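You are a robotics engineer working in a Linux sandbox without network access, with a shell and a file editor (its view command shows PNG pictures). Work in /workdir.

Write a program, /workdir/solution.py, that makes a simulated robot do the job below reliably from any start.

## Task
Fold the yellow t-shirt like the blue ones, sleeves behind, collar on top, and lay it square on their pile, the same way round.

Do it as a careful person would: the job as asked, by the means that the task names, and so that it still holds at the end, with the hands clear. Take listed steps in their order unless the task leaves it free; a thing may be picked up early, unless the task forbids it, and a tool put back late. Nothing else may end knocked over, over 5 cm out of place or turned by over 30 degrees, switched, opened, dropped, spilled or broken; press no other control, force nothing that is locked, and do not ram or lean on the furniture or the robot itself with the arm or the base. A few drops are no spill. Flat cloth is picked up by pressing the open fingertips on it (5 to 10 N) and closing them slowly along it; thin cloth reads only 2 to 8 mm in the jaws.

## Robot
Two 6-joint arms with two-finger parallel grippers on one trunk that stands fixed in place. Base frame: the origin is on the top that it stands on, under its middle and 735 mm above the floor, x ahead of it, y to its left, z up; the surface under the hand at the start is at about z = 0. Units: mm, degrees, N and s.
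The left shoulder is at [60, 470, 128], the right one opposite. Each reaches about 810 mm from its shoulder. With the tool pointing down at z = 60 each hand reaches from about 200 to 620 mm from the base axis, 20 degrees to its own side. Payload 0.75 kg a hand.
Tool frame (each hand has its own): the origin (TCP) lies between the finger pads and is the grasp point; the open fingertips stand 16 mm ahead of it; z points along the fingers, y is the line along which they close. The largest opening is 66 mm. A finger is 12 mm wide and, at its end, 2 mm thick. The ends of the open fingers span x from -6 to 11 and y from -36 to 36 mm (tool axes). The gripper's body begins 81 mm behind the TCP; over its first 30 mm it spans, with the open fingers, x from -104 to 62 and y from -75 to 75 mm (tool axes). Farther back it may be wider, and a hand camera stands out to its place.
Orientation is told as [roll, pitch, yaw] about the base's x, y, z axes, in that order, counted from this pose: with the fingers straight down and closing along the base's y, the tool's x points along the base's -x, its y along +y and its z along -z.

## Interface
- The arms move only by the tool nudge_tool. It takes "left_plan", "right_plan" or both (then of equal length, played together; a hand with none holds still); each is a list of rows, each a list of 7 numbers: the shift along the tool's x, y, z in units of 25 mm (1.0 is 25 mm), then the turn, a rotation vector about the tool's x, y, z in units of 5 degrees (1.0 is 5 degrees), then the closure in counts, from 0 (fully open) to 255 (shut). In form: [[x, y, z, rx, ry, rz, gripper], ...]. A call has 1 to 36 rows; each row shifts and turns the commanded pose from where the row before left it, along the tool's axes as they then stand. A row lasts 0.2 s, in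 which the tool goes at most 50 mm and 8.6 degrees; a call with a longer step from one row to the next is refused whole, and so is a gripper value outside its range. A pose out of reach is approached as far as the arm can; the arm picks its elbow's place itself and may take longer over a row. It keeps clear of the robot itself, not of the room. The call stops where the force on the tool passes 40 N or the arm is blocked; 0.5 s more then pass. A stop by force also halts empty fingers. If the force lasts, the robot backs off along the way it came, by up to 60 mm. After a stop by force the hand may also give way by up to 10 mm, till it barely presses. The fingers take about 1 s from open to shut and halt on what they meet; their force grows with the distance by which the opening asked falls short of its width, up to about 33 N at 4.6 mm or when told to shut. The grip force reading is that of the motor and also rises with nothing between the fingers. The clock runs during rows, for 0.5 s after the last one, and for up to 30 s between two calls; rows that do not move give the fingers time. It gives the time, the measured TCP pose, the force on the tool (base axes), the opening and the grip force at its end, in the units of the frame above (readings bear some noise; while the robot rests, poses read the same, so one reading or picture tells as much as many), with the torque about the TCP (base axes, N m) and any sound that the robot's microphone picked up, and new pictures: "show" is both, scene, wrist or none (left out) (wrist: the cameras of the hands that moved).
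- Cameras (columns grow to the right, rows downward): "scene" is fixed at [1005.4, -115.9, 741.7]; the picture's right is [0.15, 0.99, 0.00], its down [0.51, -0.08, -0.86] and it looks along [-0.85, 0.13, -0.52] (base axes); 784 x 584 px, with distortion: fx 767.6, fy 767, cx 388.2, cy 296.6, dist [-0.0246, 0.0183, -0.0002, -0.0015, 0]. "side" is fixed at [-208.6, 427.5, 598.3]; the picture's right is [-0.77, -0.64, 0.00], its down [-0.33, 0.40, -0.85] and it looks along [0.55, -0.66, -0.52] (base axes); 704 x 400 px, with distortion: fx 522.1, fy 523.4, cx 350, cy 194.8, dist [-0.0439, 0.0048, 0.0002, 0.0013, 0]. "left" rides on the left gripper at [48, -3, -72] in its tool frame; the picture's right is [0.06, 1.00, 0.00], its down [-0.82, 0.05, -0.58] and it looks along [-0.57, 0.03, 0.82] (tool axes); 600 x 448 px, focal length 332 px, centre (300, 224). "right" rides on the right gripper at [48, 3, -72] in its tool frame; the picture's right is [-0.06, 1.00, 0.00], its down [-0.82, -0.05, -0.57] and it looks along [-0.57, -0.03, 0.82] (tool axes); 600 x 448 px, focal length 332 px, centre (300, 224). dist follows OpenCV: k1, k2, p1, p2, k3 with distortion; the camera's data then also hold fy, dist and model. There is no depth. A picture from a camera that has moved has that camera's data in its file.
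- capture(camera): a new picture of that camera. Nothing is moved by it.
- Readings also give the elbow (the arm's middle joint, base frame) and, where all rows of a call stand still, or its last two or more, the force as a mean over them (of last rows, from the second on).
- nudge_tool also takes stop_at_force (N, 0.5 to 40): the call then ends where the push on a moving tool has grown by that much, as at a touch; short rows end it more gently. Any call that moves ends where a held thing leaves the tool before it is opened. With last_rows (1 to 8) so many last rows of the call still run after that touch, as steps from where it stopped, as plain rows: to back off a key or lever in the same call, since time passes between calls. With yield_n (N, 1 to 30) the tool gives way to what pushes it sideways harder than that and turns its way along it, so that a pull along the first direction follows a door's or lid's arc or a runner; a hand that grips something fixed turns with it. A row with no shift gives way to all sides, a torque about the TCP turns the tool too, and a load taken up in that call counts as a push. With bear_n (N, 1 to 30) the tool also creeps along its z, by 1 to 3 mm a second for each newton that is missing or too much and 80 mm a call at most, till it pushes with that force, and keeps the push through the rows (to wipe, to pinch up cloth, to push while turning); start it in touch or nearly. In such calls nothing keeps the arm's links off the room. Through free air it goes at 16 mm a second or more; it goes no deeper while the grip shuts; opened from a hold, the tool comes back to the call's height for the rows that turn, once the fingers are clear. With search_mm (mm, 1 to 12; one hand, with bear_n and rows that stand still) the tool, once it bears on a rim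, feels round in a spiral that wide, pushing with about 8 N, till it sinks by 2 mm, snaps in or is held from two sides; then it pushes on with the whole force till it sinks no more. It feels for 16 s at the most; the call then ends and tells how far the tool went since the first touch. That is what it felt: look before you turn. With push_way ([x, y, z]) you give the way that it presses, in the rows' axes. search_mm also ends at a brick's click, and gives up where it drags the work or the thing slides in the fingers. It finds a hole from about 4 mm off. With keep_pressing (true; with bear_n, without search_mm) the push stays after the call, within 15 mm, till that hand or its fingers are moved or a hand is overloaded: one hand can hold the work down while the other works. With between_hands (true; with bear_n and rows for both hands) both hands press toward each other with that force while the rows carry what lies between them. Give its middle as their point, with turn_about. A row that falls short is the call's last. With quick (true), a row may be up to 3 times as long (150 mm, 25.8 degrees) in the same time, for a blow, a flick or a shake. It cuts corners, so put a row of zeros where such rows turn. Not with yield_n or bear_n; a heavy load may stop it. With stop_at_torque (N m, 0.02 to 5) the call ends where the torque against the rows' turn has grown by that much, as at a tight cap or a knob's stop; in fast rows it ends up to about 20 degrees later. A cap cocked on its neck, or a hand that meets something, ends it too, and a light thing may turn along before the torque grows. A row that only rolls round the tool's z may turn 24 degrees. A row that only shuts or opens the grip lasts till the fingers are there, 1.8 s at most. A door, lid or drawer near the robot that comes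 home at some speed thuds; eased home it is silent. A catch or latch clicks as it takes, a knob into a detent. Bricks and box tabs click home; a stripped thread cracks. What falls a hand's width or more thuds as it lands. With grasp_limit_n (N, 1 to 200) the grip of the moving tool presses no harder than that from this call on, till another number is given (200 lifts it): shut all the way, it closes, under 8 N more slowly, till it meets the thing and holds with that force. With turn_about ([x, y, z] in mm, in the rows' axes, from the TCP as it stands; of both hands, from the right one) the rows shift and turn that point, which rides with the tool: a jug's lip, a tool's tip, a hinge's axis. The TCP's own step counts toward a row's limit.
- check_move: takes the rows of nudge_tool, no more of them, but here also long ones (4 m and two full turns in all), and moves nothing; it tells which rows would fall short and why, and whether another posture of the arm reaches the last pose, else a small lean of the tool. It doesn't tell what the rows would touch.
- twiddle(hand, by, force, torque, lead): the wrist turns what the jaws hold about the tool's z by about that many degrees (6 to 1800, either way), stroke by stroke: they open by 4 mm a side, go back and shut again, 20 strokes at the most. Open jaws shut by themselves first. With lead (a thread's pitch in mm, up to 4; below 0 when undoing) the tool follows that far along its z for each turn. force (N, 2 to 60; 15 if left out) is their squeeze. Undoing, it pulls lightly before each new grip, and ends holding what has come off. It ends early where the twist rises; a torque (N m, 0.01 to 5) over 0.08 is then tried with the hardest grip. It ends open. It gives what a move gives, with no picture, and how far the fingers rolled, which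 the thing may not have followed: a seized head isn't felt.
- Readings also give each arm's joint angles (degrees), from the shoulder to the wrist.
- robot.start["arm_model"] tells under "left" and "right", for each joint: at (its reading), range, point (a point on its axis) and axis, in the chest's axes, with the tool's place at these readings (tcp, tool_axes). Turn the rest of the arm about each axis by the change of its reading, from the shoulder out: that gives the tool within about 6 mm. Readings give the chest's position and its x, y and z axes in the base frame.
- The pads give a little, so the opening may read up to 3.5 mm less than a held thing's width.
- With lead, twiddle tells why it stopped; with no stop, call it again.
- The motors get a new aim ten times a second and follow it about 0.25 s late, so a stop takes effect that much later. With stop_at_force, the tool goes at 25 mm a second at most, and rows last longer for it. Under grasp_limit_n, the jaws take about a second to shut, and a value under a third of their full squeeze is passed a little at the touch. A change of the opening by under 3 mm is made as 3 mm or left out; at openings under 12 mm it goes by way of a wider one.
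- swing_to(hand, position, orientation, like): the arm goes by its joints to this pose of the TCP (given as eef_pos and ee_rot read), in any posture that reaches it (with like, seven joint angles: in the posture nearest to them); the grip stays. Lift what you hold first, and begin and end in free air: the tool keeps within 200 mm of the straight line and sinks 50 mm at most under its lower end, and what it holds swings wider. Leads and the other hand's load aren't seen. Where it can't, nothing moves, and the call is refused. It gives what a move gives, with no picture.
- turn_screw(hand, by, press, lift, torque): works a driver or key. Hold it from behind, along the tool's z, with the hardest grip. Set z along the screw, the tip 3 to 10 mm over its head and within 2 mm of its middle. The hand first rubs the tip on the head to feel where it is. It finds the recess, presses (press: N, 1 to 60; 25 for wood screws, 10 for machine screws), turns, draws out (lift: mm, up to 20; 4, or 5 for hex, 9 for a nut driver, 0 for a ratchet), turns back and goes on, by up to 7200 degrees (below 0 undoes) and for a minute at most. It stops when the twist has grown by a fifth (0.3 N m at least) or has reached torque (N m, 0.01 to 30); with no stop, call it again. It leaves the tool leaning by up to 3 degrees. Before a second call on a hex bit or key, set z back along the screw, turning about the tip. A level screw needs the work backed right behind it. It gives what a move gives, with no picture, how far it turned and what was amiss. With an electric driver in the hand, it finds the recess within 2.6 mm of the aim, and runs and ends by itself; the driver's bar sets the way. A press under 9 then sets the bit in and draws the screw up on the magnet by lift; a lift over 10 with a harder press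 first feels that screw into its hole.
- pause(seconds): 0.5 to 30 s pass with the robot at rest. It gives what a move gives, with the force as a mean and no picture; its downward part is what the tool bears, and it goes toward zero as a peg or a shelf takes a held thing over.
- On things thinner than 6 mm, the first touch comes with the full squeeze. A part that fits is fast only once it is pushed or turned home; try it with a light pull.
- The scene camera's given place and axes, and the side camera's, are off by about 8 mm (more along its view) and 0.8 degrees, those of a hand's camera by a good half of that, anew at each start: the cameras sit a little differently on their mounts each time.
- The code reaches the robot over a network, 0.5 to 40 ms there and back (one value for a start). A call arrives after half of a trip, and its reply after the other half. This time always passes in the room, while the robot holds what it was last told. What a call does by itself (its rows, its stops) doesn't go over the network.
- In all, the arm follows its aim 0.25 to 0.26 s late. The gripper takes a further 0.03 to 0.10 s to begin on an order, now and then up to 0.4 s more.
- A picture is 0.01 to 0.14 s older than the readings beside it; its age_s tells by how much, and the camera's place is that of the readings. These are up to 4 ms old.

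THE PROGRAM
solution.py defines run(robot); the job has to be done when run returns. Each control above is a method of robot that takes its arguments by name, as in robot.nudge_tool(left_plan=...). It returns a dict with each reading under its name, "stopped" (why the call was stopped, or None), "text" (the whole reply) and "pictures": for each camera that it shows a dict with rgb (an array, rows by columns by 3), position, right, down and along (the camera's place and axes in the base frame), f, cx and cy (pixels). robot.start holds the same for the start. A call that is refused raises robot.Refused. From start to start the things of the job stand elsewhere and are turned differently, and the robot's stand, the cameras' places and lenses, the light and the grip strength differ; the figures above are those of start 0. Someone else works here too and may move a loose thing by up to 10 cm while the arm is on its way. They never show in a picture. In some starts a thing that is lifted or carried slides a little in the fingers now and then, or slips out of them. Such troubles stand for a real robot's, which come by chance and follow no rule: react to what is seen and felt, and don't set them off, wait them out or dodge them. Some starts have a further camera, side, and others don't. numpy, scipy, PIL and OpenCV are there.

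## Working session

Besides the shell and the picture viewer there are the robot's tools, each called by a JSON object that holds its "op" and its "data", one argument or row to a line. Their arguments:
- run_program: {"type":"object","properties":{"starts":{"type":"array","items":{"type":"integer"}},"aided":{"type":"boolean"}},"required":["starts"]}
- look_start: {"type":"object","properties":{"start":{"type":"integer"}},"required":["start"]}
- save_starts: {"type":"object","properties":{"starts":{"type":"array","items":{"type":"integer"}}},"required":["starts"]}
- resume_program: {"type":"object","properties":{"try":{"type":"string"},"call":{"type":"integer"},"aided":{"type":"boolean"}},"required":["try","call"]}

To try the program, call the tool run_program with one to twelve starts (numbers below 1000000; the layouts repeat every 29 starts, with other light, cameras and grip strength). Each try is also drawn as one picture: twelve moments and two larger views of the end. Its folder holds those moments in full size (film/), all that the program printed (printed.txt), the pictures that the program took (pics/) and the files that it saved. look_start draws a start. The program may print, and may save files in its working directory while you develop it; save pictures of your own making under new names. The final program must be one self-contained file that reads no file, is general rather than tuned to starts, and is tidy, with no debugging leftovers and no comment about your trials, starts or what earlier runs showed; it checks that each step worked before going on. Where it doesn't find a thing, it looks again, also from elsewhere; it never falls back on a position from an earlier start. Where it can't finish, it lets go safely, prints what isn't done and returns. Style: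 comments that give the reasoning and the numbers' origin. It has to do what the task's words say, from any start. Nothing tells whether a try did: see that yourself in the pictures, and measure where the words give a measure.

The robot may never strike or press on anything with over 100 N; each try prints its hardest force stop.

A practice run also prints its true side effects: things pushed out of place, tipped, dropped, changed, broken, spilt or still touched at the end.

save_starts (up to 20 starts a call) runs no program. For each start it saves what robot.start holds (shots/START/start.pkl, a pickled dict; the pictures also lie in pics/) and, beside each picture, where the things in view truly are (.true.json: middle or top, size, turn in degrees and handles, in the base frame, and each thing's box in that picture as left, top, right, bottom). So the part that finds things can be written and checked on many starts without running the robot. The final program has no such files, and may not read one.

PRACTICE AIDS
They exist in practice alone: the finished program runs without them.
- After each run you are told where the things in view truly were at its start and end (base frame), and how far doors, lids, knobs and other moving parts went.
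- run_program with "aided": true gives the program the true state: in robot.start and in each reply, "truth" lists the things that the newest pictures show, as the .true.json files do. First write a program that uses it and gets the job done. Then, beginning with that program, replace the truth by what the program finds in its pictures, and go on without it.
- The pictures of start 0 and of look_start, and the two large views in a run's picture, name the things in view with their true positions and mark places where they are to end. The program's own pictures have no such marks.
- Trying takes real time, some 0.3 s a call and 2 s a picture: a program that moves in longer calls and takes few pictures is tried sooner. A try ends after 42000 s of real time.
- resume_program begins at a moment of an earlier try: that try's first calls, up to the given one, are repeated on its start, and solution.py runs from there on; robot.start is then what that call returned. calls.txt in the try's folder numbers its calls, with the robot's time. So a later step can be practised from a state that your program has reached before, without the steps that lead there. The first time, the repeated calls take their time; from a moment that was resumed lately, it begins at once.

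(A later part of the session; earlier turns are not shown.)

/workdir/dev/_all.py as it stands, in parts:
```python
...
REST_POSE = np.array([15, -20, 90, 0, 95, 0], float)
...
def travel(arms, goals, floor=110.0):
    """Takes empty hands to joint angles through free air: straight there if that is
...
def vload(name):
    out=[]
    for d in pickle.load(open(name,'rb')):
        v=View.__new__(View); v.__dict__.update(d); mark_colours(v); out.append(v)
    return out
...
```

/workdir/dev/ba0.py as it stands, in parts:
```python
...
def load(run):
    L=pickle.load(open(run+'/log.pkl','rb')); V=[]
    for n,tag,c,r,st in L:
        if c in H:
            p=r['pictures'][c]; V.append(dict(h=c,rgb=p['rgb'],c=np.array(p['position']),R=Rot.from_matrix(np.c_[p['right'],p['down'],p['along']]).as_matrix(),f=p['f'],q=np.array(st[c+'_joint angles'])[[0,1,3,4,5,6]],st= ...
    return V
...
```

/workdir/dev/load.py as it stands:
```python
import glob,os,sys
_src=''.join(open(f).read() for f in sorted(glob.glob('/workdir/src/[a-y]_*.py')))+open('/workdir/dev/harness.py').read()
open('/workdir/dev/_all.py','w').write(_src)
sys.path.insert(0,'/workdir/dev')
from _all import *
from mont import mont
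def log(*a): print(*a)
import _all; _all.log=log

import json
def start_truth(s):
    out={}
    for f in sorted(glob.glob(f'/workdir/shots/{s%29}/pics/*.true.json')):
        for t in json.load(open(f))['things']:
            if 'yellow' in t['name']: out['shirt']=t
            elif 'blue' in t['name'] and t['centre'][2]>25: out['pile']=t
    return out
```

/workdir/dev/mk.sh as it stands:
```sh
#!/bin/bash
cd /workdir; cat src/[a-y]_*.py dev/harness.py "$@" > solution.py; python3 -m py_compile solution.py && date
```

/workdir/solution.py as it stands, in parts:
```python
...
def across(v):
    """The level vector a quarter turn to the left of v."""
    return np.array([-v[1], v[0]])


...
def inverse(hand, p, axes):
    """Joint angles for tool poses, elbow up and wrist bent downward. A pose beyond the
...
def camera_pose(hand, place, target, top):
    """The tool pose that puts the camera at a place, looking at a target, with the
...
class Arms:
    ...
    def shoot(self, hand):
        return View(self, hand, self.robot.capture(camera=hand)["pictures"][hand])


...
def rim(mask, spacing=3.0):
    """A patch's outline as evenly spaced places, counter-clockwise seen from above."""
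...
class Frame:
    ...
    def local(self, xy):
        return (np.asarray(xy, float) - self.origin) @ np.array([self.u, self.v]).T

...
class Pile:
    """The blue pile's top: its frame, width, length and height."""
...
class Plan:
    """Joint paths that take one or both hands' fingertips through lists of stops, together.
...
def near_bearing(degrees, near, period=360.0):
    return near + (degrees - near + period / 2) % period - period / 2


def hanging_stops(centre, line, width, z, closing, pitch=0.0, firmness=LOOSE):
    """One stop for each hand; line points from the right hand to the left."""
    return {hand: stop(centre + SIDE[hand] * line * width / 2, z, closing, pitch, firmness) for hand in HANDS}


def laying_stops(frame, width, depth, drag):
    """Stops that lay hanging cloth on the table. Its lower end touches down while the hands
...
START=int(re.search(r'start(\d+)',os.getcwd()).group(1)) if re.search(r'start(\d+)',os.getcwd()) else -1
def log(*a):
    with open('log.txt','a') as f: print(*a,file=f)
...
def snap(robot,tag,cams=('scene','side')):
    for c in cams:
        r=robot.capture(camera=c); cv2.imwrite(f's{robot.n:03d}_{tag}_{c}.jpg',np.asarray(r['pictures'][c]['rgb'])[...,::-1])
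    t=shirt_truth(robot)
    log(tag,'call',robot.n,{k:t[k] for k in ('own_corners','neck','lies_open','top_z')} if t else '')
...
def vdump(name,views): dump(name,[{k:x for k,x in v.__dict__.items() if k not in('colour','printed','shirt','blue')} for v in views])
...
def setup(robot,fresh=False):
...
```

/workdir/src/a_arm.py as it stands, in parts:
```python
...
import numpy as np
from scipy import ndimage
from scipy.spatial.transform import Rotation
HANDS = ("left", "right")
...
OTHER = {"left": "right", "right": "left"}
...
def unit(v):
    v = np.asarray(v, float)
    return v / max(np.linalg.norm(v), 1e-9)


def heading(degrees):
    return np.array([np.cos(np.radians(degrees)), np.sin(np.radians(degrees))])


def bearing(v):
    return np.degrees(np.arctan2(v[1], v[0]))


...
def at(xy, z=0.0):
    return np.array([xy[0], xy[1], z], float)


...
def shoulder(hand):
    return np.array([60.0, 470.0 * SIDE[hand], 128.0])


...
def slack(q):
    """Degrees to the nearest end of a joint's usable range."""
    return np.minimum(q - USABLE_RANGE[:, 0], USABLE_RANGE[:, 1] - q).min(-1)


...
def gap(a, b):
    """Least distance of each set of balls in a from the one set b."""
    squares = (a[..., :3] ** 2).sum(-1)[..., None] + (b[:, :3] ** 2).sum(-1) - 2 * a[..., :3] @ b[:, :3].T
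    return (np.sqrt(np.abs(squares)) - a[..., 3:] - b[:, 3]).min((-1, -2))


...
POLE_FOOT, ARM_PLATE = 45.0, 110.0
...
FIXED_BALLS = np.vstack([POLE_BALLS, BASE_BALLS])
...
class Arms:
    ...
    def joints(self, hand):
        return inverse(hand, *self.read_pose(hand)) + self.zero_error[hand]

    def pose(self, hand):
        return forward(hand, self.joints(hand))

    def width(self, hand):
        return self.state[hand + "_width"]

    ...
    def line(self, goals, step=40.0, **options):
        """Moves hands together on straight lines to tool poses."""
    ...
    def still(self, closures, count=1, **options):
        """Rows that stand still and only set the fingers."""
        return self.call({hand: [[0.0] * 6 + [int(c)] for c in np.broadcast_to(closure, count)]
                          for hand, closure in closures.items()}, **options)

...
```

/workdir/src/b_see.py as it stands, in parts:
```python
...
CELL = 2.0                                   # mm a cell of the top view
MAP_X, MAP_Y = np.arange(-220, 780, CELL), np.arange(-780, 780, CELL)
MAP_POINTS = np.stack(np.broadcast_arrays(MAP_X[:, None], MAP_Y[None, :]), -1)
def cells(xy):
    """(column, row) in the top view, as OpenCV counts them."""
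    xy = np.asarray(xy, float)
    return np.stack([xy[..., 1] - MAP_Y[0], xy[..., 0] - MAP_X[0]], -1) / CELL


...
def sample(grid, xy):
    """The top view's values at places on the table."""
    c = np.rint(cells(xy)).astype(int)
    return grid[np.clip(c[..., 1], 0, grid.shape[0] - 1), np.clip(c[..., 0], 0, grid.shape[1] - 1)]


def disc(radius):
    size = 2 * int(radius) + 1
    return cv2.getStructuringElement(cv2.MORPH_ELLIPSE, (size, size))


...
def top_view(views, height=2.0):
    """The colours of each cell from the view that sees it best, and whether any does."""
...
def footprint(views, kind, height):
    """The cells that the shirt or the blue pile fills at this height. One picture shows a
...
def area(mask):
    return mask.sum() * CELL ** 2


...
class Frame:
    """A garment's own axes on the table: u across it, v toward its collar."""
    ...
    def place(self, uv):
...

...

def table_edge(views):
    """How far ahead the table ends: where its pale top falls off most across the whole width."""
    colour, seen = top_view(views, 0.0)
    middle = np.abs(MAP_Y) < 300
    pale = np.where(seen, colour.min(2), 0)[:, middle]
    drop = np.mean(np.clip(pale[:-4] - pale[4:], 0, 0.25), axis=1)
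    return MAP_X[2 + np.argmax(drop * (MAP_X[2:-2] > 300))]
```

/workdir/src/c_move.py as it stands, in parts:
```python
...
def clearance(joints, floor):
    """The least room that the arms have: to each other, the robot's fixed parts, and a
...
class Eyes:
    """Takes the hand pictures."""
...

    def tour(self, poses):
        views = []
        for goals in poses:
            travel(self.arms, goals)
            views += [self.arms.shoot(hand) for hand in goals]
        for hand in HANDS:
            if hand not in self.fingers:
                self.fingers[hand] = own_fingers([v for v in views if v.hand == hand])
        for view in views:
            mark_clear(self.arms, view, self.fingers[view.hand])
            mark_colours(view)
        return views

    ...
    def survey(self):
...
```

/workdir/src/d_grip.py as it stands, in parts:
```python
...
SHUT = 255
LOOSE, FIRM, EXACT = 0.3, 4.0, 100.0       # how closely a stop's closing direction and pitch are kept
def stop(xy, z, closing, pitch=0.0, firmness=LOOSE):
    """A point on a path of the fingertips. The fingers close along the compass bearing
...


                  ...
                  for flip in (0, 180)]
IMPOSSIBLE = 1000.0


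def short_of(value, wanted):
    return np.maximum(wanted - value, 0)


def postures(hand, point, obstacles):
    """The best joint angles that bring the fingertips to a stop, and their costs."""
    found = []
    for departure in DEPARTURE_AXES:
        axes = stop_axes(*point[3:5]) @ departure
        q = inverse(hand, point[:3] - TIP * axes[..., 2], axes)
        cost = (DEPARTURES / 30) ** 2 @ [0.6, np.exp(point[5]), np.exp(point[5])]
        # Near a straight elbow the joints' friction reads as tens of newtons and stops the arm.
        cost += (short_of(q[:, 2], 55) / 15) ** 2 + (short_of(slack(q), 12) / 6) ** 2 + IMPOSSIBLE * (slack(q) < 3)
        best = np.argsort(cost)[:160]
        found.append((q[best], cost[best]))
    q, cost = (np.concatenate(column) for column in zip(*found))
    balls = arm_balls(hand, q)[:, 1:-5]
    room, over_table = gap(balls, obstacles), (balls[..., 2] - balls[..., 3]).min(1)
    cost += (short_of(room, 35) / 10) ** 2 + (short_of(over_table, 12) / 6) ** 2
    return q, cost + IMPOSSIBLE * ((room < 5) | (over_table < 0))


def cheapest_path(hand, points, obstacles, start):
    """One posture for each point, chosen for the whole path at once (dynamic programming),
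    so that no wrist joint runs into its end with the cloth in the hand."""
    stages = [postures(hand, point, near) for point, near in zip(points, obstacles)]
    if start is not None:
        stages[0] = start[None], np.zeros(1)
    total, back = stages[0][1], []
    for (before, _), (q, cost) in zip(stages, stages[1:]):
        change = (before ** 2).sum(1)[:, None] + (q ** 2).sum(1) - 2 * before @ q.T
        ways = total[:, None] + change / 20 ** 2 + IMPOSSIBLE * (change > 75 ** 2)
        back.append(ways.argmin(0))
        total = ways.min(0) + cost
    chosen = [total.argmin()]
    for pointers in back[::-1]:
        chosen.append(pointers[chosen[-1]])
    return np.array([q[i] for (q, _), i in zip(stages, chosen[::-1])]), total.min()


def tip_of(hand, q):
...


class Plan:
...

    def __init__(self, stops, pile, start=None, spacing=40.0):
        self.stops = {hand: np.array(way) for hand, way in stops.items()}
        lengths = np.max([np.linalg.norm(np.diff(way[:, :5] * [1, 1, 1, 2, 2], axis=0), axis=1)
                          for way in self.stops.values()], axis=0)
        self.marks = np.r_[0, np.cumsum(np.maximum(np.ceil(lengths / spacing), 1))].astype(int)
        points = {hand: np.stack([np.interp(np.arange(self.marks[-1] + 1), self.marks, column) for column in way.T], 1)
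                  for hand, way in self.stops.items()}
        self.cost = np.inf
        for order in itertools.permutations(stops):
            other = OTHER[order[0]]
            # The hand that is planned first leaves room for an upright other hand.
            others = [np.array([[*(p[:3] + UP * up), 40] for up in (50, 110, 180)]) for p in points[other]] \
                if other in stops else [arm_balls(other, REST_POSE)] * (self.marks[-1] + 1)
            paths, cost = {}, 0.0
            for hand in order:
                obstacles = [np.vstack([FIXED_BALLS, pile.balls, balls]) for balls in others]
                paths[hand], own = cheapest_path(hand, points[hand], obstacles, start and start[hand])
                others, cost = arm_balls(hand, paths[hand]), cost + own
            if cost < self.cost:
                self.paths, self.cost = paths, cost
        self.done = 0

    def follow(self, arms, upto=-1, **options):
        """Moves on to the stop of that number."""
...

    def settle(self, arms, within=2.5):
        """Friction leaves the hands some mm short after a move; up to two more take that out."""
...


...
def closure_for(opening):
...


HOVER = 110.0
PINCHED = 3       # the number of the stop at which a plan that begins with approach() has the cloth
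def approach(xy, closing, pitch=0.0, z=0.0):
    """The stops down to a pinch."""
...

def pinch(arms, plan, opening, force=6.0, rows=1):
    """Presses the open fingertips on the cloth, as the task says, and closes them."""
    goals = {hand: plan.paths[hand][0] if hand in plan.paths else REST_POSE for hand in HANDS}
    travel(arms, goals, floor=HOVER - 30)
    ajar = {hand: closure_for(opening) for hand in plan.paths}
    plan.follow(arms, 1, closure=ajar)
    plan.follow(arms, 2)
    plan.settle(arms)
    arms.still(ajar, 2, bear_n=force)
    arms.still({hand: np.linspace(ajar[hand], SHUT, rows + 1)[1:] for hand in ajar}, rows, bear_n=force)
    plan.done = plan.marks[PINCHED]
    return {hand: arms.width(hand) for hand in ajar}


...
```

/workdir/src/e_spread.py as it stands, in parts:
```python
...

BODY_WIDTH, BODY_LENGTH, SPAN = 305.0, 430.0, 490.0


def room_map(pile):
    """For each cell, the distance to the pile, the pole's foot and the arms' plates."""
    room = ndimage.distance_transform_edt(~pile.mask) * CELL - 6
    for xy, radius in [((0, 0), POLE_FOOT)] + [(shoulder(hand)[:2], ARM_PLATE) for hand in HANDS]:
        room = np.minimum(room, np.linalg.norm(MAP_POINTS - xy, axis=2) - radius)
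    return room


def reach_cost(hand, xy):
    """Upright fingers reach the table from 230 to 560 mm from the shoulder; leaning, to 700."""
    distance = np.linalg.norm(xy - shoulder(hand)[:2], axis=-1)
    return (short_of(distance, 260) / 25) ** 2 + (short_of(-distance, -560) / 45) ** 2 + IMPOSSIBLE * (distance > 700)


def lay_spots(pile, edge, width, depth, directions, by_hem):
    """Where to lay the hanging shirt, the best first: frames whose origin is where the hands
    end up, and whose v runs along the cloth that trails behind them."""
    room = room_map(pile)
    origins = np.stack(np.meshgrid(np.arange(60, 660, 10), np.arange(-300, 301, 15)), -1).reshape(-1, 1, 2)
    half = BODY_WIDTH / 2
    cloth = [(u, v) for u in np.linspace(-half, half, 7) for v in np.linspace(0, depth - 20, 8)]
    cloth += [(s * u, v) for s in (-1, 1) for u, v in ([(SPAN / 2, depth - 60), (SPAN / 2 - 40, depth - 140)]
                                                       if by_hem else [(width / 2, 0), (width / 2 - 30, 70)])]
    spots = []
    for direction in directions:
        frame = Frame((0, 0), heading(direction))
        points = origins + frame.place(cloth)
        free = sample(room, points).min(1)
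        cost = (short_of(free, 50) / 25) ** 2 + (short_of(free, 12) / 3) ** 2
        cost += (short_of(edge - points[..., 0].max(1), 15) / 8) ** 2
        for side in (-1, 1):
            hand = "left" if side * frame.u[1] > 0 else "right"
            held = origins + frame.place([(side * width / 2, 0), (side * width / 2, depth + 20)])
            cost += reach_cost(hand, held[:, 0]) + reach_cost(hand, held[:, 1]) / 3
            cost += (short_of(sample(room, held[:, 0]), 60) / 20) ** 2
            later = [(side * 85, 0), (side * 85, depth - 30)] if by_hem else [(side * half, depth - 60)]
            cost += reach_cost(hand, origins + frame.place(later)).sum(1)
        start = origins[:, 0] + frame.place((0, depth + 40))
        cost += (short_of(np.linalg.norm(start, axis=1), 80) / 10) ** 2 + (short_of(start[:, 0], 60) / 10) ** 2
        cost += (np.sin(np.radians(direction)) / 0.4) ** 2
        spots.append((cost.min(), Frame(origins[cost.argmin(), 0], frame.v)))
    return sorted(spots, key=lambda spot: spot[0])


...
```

View /workdir/view/a.jpg

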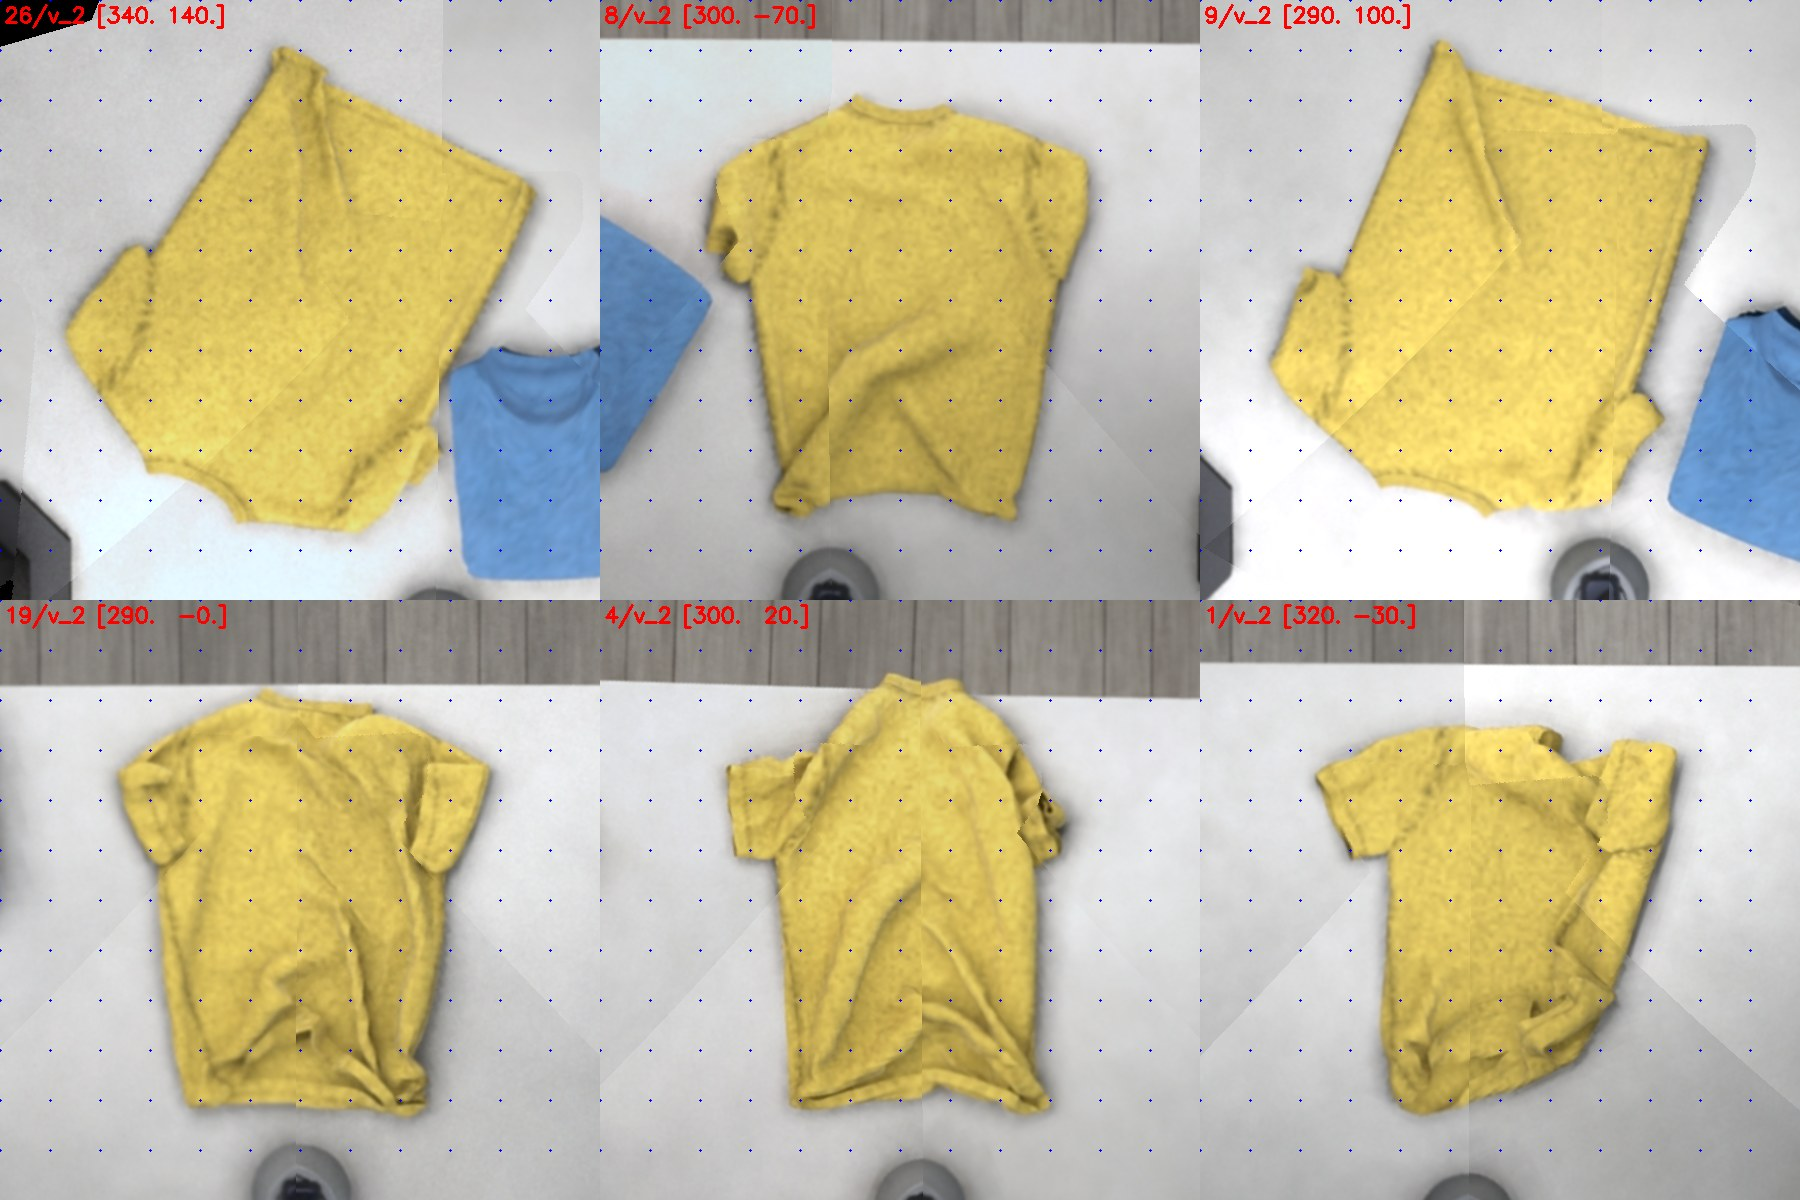

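```bash
cd /workdir && python3 - <<'E'
s=open('src/b_see.py').read()
a=s.index('def table_edge(views):')
s=s[:a]+'''def table_limits(views):
    """The table's least and greatest x and y: where its pale top falls off along a whole line."""
    colour, seen = top_view(views, 0.0)
    cloth = (colour.max(2) > 0.4) & ((colour[..., 2] > 1.2 * colour[..., 0]) | (colour[..., 0] > 1.5 * colour[..., 2]))
    pale = np.where(cv2.dilate(np.uint8(cloth), disc(4)), np.nan, colour.min(2) * seen)
    limits = np.zeros((2, 2))
    # The robot stands on the table, so the edges lie beyond the pole's foot and the arms' plates.
    for axis, (strip, along, inner) in enumerate([(pale[:, np.abs(MAP_Y) < 300], MAP_X, (-40, 300)),
                                                  (pale[MAP_X > 200].T, MAP_Y, (-550, 550))]):
        for end, outward in enumerate((-1, 1)):
            drop = np.nansum(np.clip(outward * (strip[:-4] - strip[4:]), 0, 0.25), axis=1)
            limits[end, axis] = along[2 + np.argmax(drop * (outward * (along[2:-2] - inner[end]) > 0))]
    return limits


class Table:
    """What the hands and the cloth have to keep clear of."""

    def __init__(self, limits, pile):
        self.limits, self.pile = limits, pile
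        self.balls = np.vstack([FIXED_BALLS, pile.balls])
        self.room = ndimage.distance_transform_edt(~pile.mask) * CELL - 6
        for xy, radius in [((0, 0), POLE_FOOT)] + [(shoulder(hand)[:2], ARM_PLATE) for hand in HANDS]:
            self.room = np.minimum(self.room, np.linalg.norm(MAP_POINTS - xy, axis=2) - radius)

    def inside(self, xy):
        """How far places lie inside the table's edges."""
        return np.minimum(xy - self.limits[0], self.limits[1] - xy).min(-1)
'''
open('src/b_see.py','w').write(s)
s=open('src/d_grip.py').read()
s=s.replace("def postures(hand, point, obstacles):","def postures(hand, point, table, other_arm):")
s=s.replace('''    room, over_table = gap(balls, obstacles), (balls[..., 2] - balls[..., 3]).min(1)
''','''    room, over_table = gap(balls, np.vstack([table.balls, other_arm])), (balls[..., 2] - balls[..., 3]).min(1)
    # Furniture or a railing may stand close by, so low down the arm stays over the table.
    fenced = np.maximum(table.inside(balls[..., :2]) + FENCE_OUT, balls[..., 2] - FENCE_UP) - balls[..., 3]
    room = np.minimum(room, fenced.min(1))
''')
s=s.replace("IMPOSSIBLE = 1000.0\n","IMPOSSIBLE = 1000.0\nFENCE_OUT, FENCE_UP = 70.0, 300.0\n")
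s=s.replace("def cheapest_path(hand, points, obstacles, start):","def cheapest_path(hand, points, table, other_arm, start):")
s=s.replace("postures(hand, point, near) for point, near in zip(points, obstacles)]","postures(hand, point, table, balls) for point, balls in zip(points, other_arm)]")
s=s.replace("def __init__(self, stops, pile, start=None","def __init__(self, stops, table, start=None")
s=s.replace('''                obstacles = [np.vstack([FIXED_BALLS, pile.balls, balls]) for balls in others]
                paths[hand], own = cheapest_path(hand, points[hand], obstacles, start and start[hand])
''','''                paths[hand], own = cheapest_path(hand, points[hand], table, others, start and start[hand])
''')
a=s.index('def pinch(arms'); 
s=s[:a]+'''def pinch(arms, plan, opening, force=6.0):
    """Presses the open fingertips on the cloth, as the task says, and closes them."""
    goals = {hand: plan.paths[hand][0] if hand in plan.paths else REST_POSE for hand in HANDS}
    travel(arms, goals, floor=HOVER - 10)
    ajar = {hand: closure_for(opening) for hand in plan.paths}
    plan.follow(arms, 1, closure=ajar)
    plan.follow(arms, 2)
    plan.settle(arms)
    plan.follow(arms, PINCHED)
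    arms.still(ajar, 2, bear_n=force)
    arms.still({hand: SHUT for hand in ajar}, bear_n=force)
    return {hand: arms.width(hand) for hand in ajar}


def let_go(arms, plan, opening=30.0):
    """Opens the fingers a little, so that they do not sweep the cloth, and takes them away."""
    arms.still({hand: closure_for(opening) for hand in plan.paths})
    plan.follow(arms)
    arms.still({hand: 0 for hand in plan.paths})


def tips(arms):
    return {hand: tip_of(hand, arms.joints(hand)) for hand in HANDS}


def pull_taut(arms, widest, force=3.0):
    """Draws the hands apart, in turn, until the cloth between them pulls back. Returns their distance."""
    for hand in itertools.islice(itertools.cycle(HANDS), 8):
        before = tips(arms)
        outward = unit(at(before[hand] - before[OTHER[hand]]))
        way = [float(v) for v in outward @ arms.pose(hand)[1]]
        arms.still({hand: SHUT}, 12, bear_n=force, push_way=way)
        after = tips(arms)
        apart = np.linalg.norm(after["left"] - after["right"])
        if (after[hand] - before[hand]) @ outward < 8 or apart > widest:
            break
    return apart
'''
open('src/d_grip.py','w').write(s)
s=open('src/e_spread.py').read()
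a=s.index('def room_map'); b=s.index('def reach_cost')
s=s[:a]+s[b:]
s=s.replace("305.0, 430.0, 490.0","310.0, 430.0, 440.0")
s=s.replace("def lay_spots(pile, edge, width","def lay_spots(table, width").replace("    room = room_map(pile)\n","    room = table.room\n")
s=s.replace("(short_of(edge - points[..., 0].max(1), 15) / 8) ** 2","(short_of(table.inside(points).min(1), 15) / 8) ** 2")
s=s.replace("            cost += (short_of(sample(room, held[:, 0]), 60) / 20) ** 2\n","            cost += (short_of(np.minimum(sample(room, held[:, 0]), table.inside(held[:, 0])), 70) / 20) ** 2\n")
open('src/e_spread.py','w').write(s)
E
cat > src/f_fold.py <<'E'


# ------------------------------------------------------------------ folding

def densely(corners, spacing=15.0):
    """Points along a chain of straight lines."""
    return np.vstack([np.linspace(a, b, int(np.linalg.norm(np.subtract(b, a)) / spacing) + 2)
                      for a, b in zip(corners, corners[1:])])


def both_sides(points):
    return np.vstack([points, np.multiply(points, [-1, 1])])


# The flat shirt's outline without its sleeves, which may lie any way (origin: middle of the hem).
ARMPIT = 250.0
FLAT_OUTLINE = both_sides(np.vstack([densely([(0, 0), (BODY_WIDTH / 2, 0), (BODY_WIDTH / 2, ARMPIT - 40)]),
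                                     densely([(125, 395), (50, BODY_LENGTH), (0, BODY_LENGTH - 14)], 8.0)]))


def signed_distance(mask):
    """Distance to a patch's edge, below zero inside it."""
    return (ndimage.distance_transform_edt(~mask) - ndimage.distance_transform_edt(mask)) * CELL


def fit_flat(mask):
    """The frame in which the flat shirt's outline fits the patch best, and each point's miss."""
    distance, middle = signed_distance(mask), MAP_POINTS[mask].mean(0)
    outline = FLAT_OUTLINE - [0, BODY_LENGTH / 2]

    def misses(pose):
        return ndimage.map_coordinates(distance, cells(Frame(pose[:2], heading(pose[2])).place(outline)).T[::-1],
                                       order=1, mode="nearest")

    best = min((least_squares(misses, [*middle, direction], loss="soft_l1", f_scale=6.0, diff_step=1e-3,
                              x_scale=[1, 1, 0.3], max_nfev=30) for direction in range(5, 360, 30)),
               key=lambda fit: fit.cost)
    centre = Frame(best.x[:2], heading(best.x[2]))
    return Frame(centre.place((0, -BODY_LENGTH / 2)), centre.v), best.fun


def folding_stops(start, end, closing, z_end, rise=0.8, pitch=35.0):
    """Stops that pinch cloth at start and turn it over to end, along a low arch that keeps it
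    just slack. Toward the end the fingers point back at the fold, so that the flap lies flat."""
    way, reach = unit(end - start), np.linalg.norm(end - start) / 2
    back = -pitch * heading(closing) @ way
    stops = approach(start, closing)
    for along, up, share in ((0.45, 0.65, 0), (1.0, 1.0, 0.2), (1.55, 0.65, 0.8)):
        stops.append(stop(start + way * reach * along, z_end + rise * reach * up, closing, back * share, 1.0))
    return stops + [stop(end, z_end, closing, back, FIRM), stop(end + way * 12, z_end + 40, closing, back, 1.0),
                    stop(end + way * 12, HOVER, closing, back)]
E
sed -i 's/^from scipy import ndimage/from scipy import ndimage\nfrom scipy.optimize import least_squares/' src/a_arm.py
cat > /tmp/t.py <<'E'
import sys; sys.path.insert(0,'/workdir/dev')
from load import *
for f in sorted(glob.glob('/workdir/runs/010_start*/v_2.pkl')):
    vs=vload(f); m=footprint(vs,'shirt',3); t=time.time(); F,miss=fit_flat(m); t=time.time()-t
    print(f[-14:],table_limits(vs).T.ravel(),F.origin,round(bearing(F.v)),f'rms {np.sqrt((miss**2).mean()):.1f} max {np.abs(miss).max():.0f} area {area(m)/1000:.0f} t {t:.1f}')
# where was the forearm in start 3
vs=vload('/workdir/runs/010_start3/v_1.pkl'); cal=pickle.load(open('/workdir/cal/3.pkl','rb'))
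E
python3 /tmp/t.py; tail -3 runs/010_start3/calls.txt | cut -c1-600; ls runs/010_start3/pics | tail -3
```

```text
start0/v_2.pkl [ -54.  668. -682.  604.] [109.8  86.7] -12 rms 15.7 max 46 area 110 t 0.1
start1/v_2.pkl [-160.  558. -600.  694.] [524.6 -31.2] -168 rms 64.8 max 126 area 54 t 0.1
tart10/v_2.pkl [ -56.  660. -688.  696.] [536.4  44. ] 167 rms 15.8 max 38 area 119 t 0.1
tart11/v_2.pkl [-212.  504. -642.  692.] [ 530.3 -106.1] -179 rms 59.8 max 100 area 52 t 0.1
tart13/v_2.pkl [ -54.  662. -600.  692.] [128.  168.9] -24 rms 19.6 max 50 area 104 t 0.1
tart19/v_2.pkl [-214.  508. -580.  698.] [494.3   9.7] -175 rms 19.0 max 53 area 114 t 0.1
tart20/v_2.pkl [-214.  506. -652.  678.] [ 78.3 -18.4] 5 rms 22.5 max 39 area 108 t 0.1
tart26/v_2.pkl [ -54.  660. -594.  698.] [518.3  30.8] 151 rms 4.1 max 10 area 133 t 0.1
start4/v_2.pkl [-216.  516. -584.  684.] [508.3  56.1] -168 rms 23.3 max 56 area 104 t 0.1
start8/v_2.pkl [-156.  562. -676.  598.] [ 74.8 -67.2] -1 rms 19.9 max 40 area 118 t 0.1
start9/v_2.pkl [ -56.  658. -642.  692.] [494.5  30.7] 161 rms 5.9 max 13 area 131 t 0.1
46 60.2 s capture
47 68.5 s nudge_tool
48 71.3 s nudge_tool
053_scene.png
054_side.json
054_side.png
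```

```bash
cd /workdir && python3 - <<'E'
s=open('src/f_fold.py').read()
s=s.replace('''def fit_flat(mask):
    """The frame in which the flat shirt's outline fits the patch best, and each point's miss."""
    distance, middle = signed_distance(mask), MAP_POINTS[mask].mean(0)
    outline = FLAT_OUTLINE - [0, BODY_LENGTH / 2]
''','''def fit_flat(mask, near=None, outline=FLAT_OUTLINE):
    """The frame in which the flat shirt's outline fits the patch best, and each point's miss."""
    distance, middle = signed_distance(mask), MAP_POINTS[mask].mean(0)
    outline = outline - [0, BODY_LENGTH / 2]
    starts = [[*near.place((0, BODY_LENGTH / 2)), bearing(near.v)]] if near else \\
        [[*middle, direction] for direction in range(0, 360, 30)]
''')
s=s.replace('''    def misses(pose):
''','''    def misses(change, start):
        pose = start + change
''')
s=s.replace('''    best = min((least_squares(misses, [*middle, direction], loss="soft_l1", f_scale=6.0, diff_step=1e-3,
                              x_scale=[1, 1, 0.3], max_nfev=30) for direction in range(5, 360, 30)),
               key=lambda fit: fit.cost)
    centre = Frame(best.x[:2], heading(best.x[2]))
''','''    fits = [(least_squares(misses, np.zeros(3), loss="soft_l1", f_scale=5.0, x_scale=[10, 10, 3], max_nfev=40,
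                           args=(start,)), start) for start in np.array(starts)]
    best, start = min(fits, key=lambda fit: fit[0].cost)
    pose = start + best.x
    centre = Frame(pose[:2], heading(pose[2]))
''')
open('src/f_fold.py','w').write(s)
s=open('src/c_move.py').read()
s+='''
    def inspect(self, xy):
        """Three pictures of a place from the nearer arm: from above and from two opposite sides."""
        hand = min(HANDS, key=lambda h: np.linalg.norm(xy - shoulder(h)[:2]))
        aside = 170 * unit(across(xy - shoulder(hand)[:2]))
        poses = []
        for offset in (-aside, 0 * aside, aside):
            options = []
            for shift, height, top in itertools.product(((0, 0), (80, 0), (-80, 0), (0, 80), (0, -80)), (450, 390),
                                                        range(0, 360, 20)):
                # Aimed 70 mm beyond, the place shows where the gap between the fingers is wide.
                q = inverse(hand, *camera_pose(hand, at(xy + offset + shift, height), at(xy + 70 * heading(top)), top))
                cost = np.linalg.norm(shift) / 40 + (450 - height) / 60 + abs(q[5]) / 90 + abs(q[3]) / 90
                options.append((cost + 100 * (slack(q) < 5), q))
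            options.sort(key=lambda option: option[0])
            goals = ({hand: q, OTHER[hand]: REST_POSE} for cost, q in options if cost < 100)
            poses += list(itertools.islice((goal for goal in goals if clearance(goal, 130) > 20), 1))
        return self.tour(poses, [hand])
'''
s=s.replace('''    def tour(self, poses):
        views = []
        for goals in poses:
            travel(self.arms, goals)
            views += [self.arms.shoot(hand) for hand in goals]
''','''    def tour(self, poses, cameras=HANDS):
        views = []
        for goals in poses:
            travel(self.arms, goals)
            views += [self.arms.shoot(hand) for hand in cameras]
''')
open('src/c_move.py','w').write(s)
E
cat > dev/e7.py <<'E'
import traceback
#        stretch1 force order hemclose  pitch0 pitch1
VAR={0:(1,3,'F1',0,20,35),1:(0,5,'F2',0,0,35),3:(1,5,'F3',0,20,0),4:(1,3,'F3',45,20,35),8:(0,3,'F1',45,0,0),9:(0,5,'F2',45,20,35),10:(0,3,'F3',0,30,35),11:(1,5,'F1',0,30,35),13:(1,3,'F2',0,10,35),19:(1,5,'F3',0,10,20),20:(0,3,'F2',45,20,20),26:(1,5,'F1',45,20,35)}
def look(robot,eyes,tag):
    views=eyes.survey(); vdump('v_'+tag,views); snap(robot,tag,()); return views
MID=np.array([330.,0]); LINE=np.array([0,1.]); FOLD=95.
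def spread(robot,arms,table,grips,opening,by_hem,dirs,tag,force):
    depth=BODY_LENGTH-(15 if by_hem else 60); best=None
    for order in (grips,grips[::-1]):
        G=dict(zip(HANDS,order)); d=G['left'][0]-G['right'][0]; w=np.linalg.norm(d)
        if d[1]<-0.3*w: continue
        S={}
        for h,(xy,cl) in G.items():
            cl=near_bearing(cl,bearing(d)-90,180); S[h]=approach(xy,cl)+[stop(xy,70,cl)]
        guess=BODY_WIDTH-30 if by_hem else 400 if force else w
        spot=lay_spots(table,guess,depth,dirs,by_hem)[0][1]
        for st in [hanging_stops(MID,LINE,w if by_hem or not force else 300,depth+30,0),hanging_stops(MID,LINE,guess,depth+30,0)]+laying_stops(spot,guess,depth,50):
            for h in HANDS: S[h].append(st[h])
        p=Plan(S,table); log('plan',p.cost)
        if best is None or p.cost<best.cost: best=p
    log('pinch',pinch(arms,best,opening))
    best.follow(arms,5)
    w=pull_taut(arms,470,force) if force else w; log('taut',w); snap(robot,tag+'taut',('scene','side'))
    w-=4
    c,spot=lay_spots(table,w,depth,dirs,by_hem)[0]; log('spot',c,spot.origin,bearing(spot.v))
    tp=tips(arms); S={h:[stop(tp[h],tp[h][2],0)] for h in HANDS}
    for st in laying_stops(spot,w,depth,50):
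        for h in HANDS: S[h].append(st[h])
    p=Plan(S,table,{h:arms.joints(h) for h in HANDS}); log('plan',p.cost)
    p.follow(arms,4); let_go(arms,p)
    return spot
def hem_grips(cs,r,bite=24):
    e=unit(cs[1]-cs[0]); n=across(e)*np.sign(across(e)@(r.mean(0)-cs[0])); opening=bite+10
    return [(c+s*e*15+n*(bite-opening/2),bearing(n)) for c,s in zip(cs,(1,-1))],opening
def best_plan(table,ways,spacing=25):
    ps=[Plan(dict(zip(hs,ways)),table,spacing=spacing) for hs in itertools.permutations(HANDS,len(ways))]
    p=min(ps,key=lambda p:p.cost); log('plans',[round(q.cost) for q in ps]); return p
def fold_way(F,L,side,part,hemclose):
    if part=='hem':
        c=L[np.argmax(L@[side,-1.2])]
        p=c+[-side*15,7] if not hemclose else c+np.array([-side,1])*9; cl=bearing(F.place((-side*np.sin(np.radians(hemclose)),np.cos(np.radians(hemclose))))-F.origin); z=10
    else:
        M=L[(L[:,1]>ARMPIT-20)&(L[:,1]<410)]; u=(M[:,0]*side).max(); M=M[M[:,0]*side>u-18]; v=M[:,1].mean()
        p=M[np.abs(M[:,1]-v).argmin()]-[side*7,0]; cl=bearing(F.u); z=14
    log('fold',side,part,p)
    return folding_stops(F.place(p),F.place((2*side*FOLD-p[0],p[1])),cl,z)
def do(arms,p,opening=34):
    log('pinch',pinch(arms,p,opening)); p.follow(arms,-3); p.settle(arms,4); let_go(arms,p,24)
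def job(robot,arms,eyes):
    stretch,force,order,hemclose,pitch0,pitch1=VAR[START]; log('VAR',VAR[START])
    views=look(robot,eyes,'0'); table=Table(table_limits(views),Pile(views))
    m=footprint(views,'shirt',3); r=rim(m); D=np.linalg.norm(r[:,None]-r,axis=2); i,j=np.unravel_index(D.argmax(),D.shape)
    d=unit(r[j]-r[i]); grips=[(r[i]+d*11,bearing(d)+90),(r[j]-d*11,bearing(d)+90)]
    near=list(range(-50,51,10)); far=list(range(130,231,10)); dirs=near if table.pile.frame.origin[1]>0 else far
    spot=spread(robot,arms,table,grips,40,False,near+far,'a',force*stretch)
    r=rim(footprint(look(robot,eyes,'1'),'shirt',3)); L=spot.local(r)
    spot=spread(robot,arms,table,*hem_grips([r[np.argmax(L@[s,1.2])] for s in (-1,1)],r),True,dirs,'b',force)
    m=footprint(look(robot,eyes,'2'),'shirt',3); F,miss=fit_flat(m,spot); log('rms',np.sqrt((miss**2).mean()))
    if np.sqrt((miss**2).mean())>9:
        r=rim(m); L=spot.local(r)
        spot=spread(robot,arms,table,*hem_grips([r[np.argmax(L@[s,-1.2])] for s in (-1,1)],r),True,dirs,'c',force)
        m=footprint(look(robot,eyes,'2b'),'shirt',3); F,miss=fit_flat(m,spot); log('rms',np.sqrt((miss**2).mean()))
        if np.sqrt((miss**2).mean())>14: return
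    todo={'F1':[[(-1,'hem')],[(1,'hem')],[(-1,'sl')],[(1,'sl')]],'F2':[[(-1,'sl')],[(-1,'hem')],[(1,'sl')],[(1,'hem')]],'F3':[[(-1,'sl'),(-1,'hem')],[(1,'sl'),(1,'hem')]]}[order]
    touched=set(); n=0
    while todo:
        step=todo.pop(0); L=F.local(rim(m))
        p=best_plan(table,[fold_way(F,L,s,part,hemclose) for s,part in step])
        if p.cost>300 and len(step)>1: todo=[[x] for x in step]+todo; continue
        do(arms,p); touched|={s for s,_ in step}; n+=1
        m=footprint(look(robot,eyes,f'3{n}'),'shirt',4)
        O=FLAT_OUTLINE; F,miss=fit_flat(m,F,O[(np.abs(O[:,0])<80)|~np.isin(np.sign(O[:,0]),list(touched))]); log('frame',F.origin,bearing(F.v))
    L=F.local(rim(m)); ways=[]; top=L[:,1].max()
    for side in (-1,1):
        c=L[np.argmax(L@[side,-1.2])]; p=c+[-side*17,8]
        ways.append(folding_stops(F.place(p),F.place((p[0],top-22-8)),bearing(F.v),22))
    do(arms,best_plan(table,ways,35),36)
    m=footprint(look(robot,eyes,'4'),'shirt',10); L=F.local(rim(m))
    pv=eyes.inspect(table.pile.frame.origin); vdump('v_pile',pv); pile=Pile(pv); log('pile',pile.frame.origin,bearing(pile.frame.v),pile.width,pile.length,pile.height); table=Table(table.limits,pile)
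    mid=(L[:,0].max()+L[:,0].min())/2; v0=L[np.abs(L[:,0]-mid)<20][:,1].min(); length=L[:,1].max()-v0; log('packet',np.ptp(L[:,0]),length)
    xy=F.place((mid,v0+10)); cl=bearing(F.v); P=pile.frame; cl2=near_bearing(bearing(-P.v),cl); H=pile.height; D=length-20; end=-length/2+12
    way=approach(xy,cl,pitch0,3)+[stop(xy+F.v*40,90,cl,0,1.),stop(xy+F.v*150,D+40,cl),stop(P.place((0,end+D+50)),H+D+30,cl2),stop(P.place((0,end+D+10)),H+D-15,cl2,0,1.),
        stop(P.place((0,end+40)),H+45,cl2,-pitch1,FIRM),stop(P.place((0,end)),H+12,cl2,-pitch1,FIRM),stop(P.place((0,end-20)),H+45,cl2,-pitch1,1.),stop(P.place((0,end-20)),H+HOVER,cl2,-pitch1)]
    p=best_plan(table,[way],30); h=list(p.paths)[0]
    log('pinch',pinch(arms,p,44)); snap(robot,'tpinch',(h,))
    p.follow(arms,5); snap(robot,'thang',('scene','side'))
    p.follow(arms,6); snap(robot,'tover',('scene','side'))
    p.follow(arms,-3); p.settle(arms,4); snap(robot,'tlaid',(h,'scene','side')); let_go(arms,p,30)
    vdump('v_5',eyes.inspect(P.origin)); snap(robot,'end',('scene','side'))
def run(robot):
    robot,arms,eyes=setup(robot)
    try: job(robot,arms,eyes)
    except Exception: log(traceback.format_exc())
E
cat > dev/fake.py <<'E'
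"""Dry run of solution.py: a kinematic stand-in robot that replays saved views."""
import sys; sys.path.insert(0,'/workdir/dev')
import os,pickle,numpy as np,runpy
from scipy.spatial.transform import Rotation
class Fake:
    class Refused(Exception): pass
    def __init__(s,start):
        s.start=pickle.load(open(f'/workdir/shots/{start%29}/start.pkl','rb')); s.st=dict(s.start); s.st.update(stopped=None,text='',t=0)
    def nudge_tool(s,**kw):
        st=dict(s.st); D=np.diag([-1.,1,-1])
        for h in ('left','right'):
            if h+'_plan' not in kw: continue
            assert 1<=len(kw[h+'_plan'])<=36
            p=np.array(st[h+'_eef_pos'],float); R=Rotation.from_euler('xyz',st[h+'_ee_rot'],degrees=True).as_matrix()@D
            for r in kw[h+'_plan']:
                assert np.linalg.norm(r[:3])<=2*(3 if kw.get('quick') else 1) and np.linalg.norm(r[3:6])*5<=8.6*(3 if kw.get('quick') else 1),r
                p=p+R@r[:3]*25; R=R@Rotation.from_rotvec(np.array(r[3:6])*5,degrees=True).as_matrix(); st['t']+=.2/len([k for k in kw if 'plan' in k])
            st[h+'_eef_pos']=p; st[h+'_ee_rot']=Rotation.from_matrix(R@D).as_euler('xyz',degrees=True); st[h+'_width']=max(3.0,round(66*(1-r[6]/255),1))
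        st['t']=round(st['t']+.5,1); s.st=st; return st
    def capture(s,camera): return {**s.st,'pictures':s.start['pictures']}
E
cat > /tmp/t.py <<'E'
import sys; sys.path.insert(0,'/workdir/dev')
from fake import *
for S in (9,26):
    os.makedirs(f'/tmp/dry_start{S}',exist_ok=True); os.chdir(f'/tmp/dry_start{S}'); open('log.txt','w')
    import types; M=types.ModuleType('M'); exec(open('/workdir/solution.py').read(),M.__dict__)
    seq=iter(['0','1']+['2']*20)
    M.Eyes.survey=lambda s:M.vload(f'/workdir/runs/010_start{S}/v_{next(seq)}.pkl'); ins=M.Eyes.inspect
    M.Eyes.inspect=lambda s,xy:(print(len(ins(s,xy))),M.vload(f'/workdir/runs/010_start{S}/v_0.pkl'))[1]; M.vdump=lambda *a:0
    M.run(Fake(S)); os.system('grep -v "^  c" log.txt | grep -v " call " | cut -c1-150')
E
dev/mk.sh dev/e7.py; time python3 /tmp/t.py
```

```text
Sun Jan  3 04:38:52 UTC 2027
VAR (0, 5, 'F2', 45, 20, 35)
plan 76.85769543268356
pinch {'right': 3.0, 'left': 3.0}
taut 222.72070055007325
spot 0.6495607163051395 [130. 120.] -10.0
plan 62.69681470686409
plan 80.91308861875126
pinch {'left': 3.0, 'right': 3.0}
taut 268.01311652934
spot 6.346704570719383 [490.  30.] 160.0
plan 68.69625019829027
rms 5.907931224146036
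fold -1 sl [-179.2  291.2]
plans [11, 43]
pinch {'left': 3.0}
frame [490.1  21. ] 159.19608559580425
fold -1 hem [-124.2    3. ]
plans [252, 6]
pinch {'right': 3.0}
frame [490.1  21. ] 159.19608732972696
fold 1 sl [186.4 310.5]
plans [3, 7515]
pinch {'left': 3.0}
frame [489.6  19. ] 158.926400230053
fold 1 hem [142.6   5.3]
plans [3, 3670]
pinch {'left': 3.0}
frame [489.6  19. ] 158.92640585405198
plans [22836, 75]
pinch {'right': 3.0, 'left': 3.0}
pile [ 161.6 -186.3] -20.745191138659965 179.06726 216.42853 34.0
packet 386.04784720426835 420.0578850087224
plans [21351, 173]
pinch {'right': 3.0}
VAR (1, 5, 'F1', 45, 20, 35)
plan 79.53600815345024
pinch {'right': 3.0, 'left': 3.0}
taut 300.00000000000006
spot 2.928946693744299 [210. 195.] -20.0
plan 63.06845683066555
plan 101.96644562346191
pinch {'left': 3.0, 'right': 3.0}
taut 268.96421296367305
spot 13.000366720144484 [520.  30.] 150.0
plan 90.17740758162869
rms 4.13294501908096
fold -1 hem [-131.1    6. ]
plans [115, 11]
pinch {'right': 3.0}
frame [515.3  26.7] 149.47937342930587
fold 1 hem [145.9  11.9]
plans [7, 8893]
pinch {'left': 3.0}
frame [517.2  29.3] 149.8863314711287
fold -1 sl [-180.4  287. ]
plans [10, 62]
pinch {'left': 3.0}
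frame [517.2  29.3] 149.88629481474368
fold 1 sl [184.4 307.9]
plans [3, 13073]
pinch {'left': 3.0}
frame [517.2  29.3] 149.8863088078803
plans [31220, 75]
pinch {'right': 3.0, 'left': 3.0}
pile [ 181.5 -114.1] 2.287687967846136 180.93916 213.99419 37.0
packet 384.5061325435306 425.2520071813354
plans [10614, 1163]
pinch {'right': 3.0}
3
3
3
3
real	0m24.991s
user	0m30.612s
sys	0m1.104s
```

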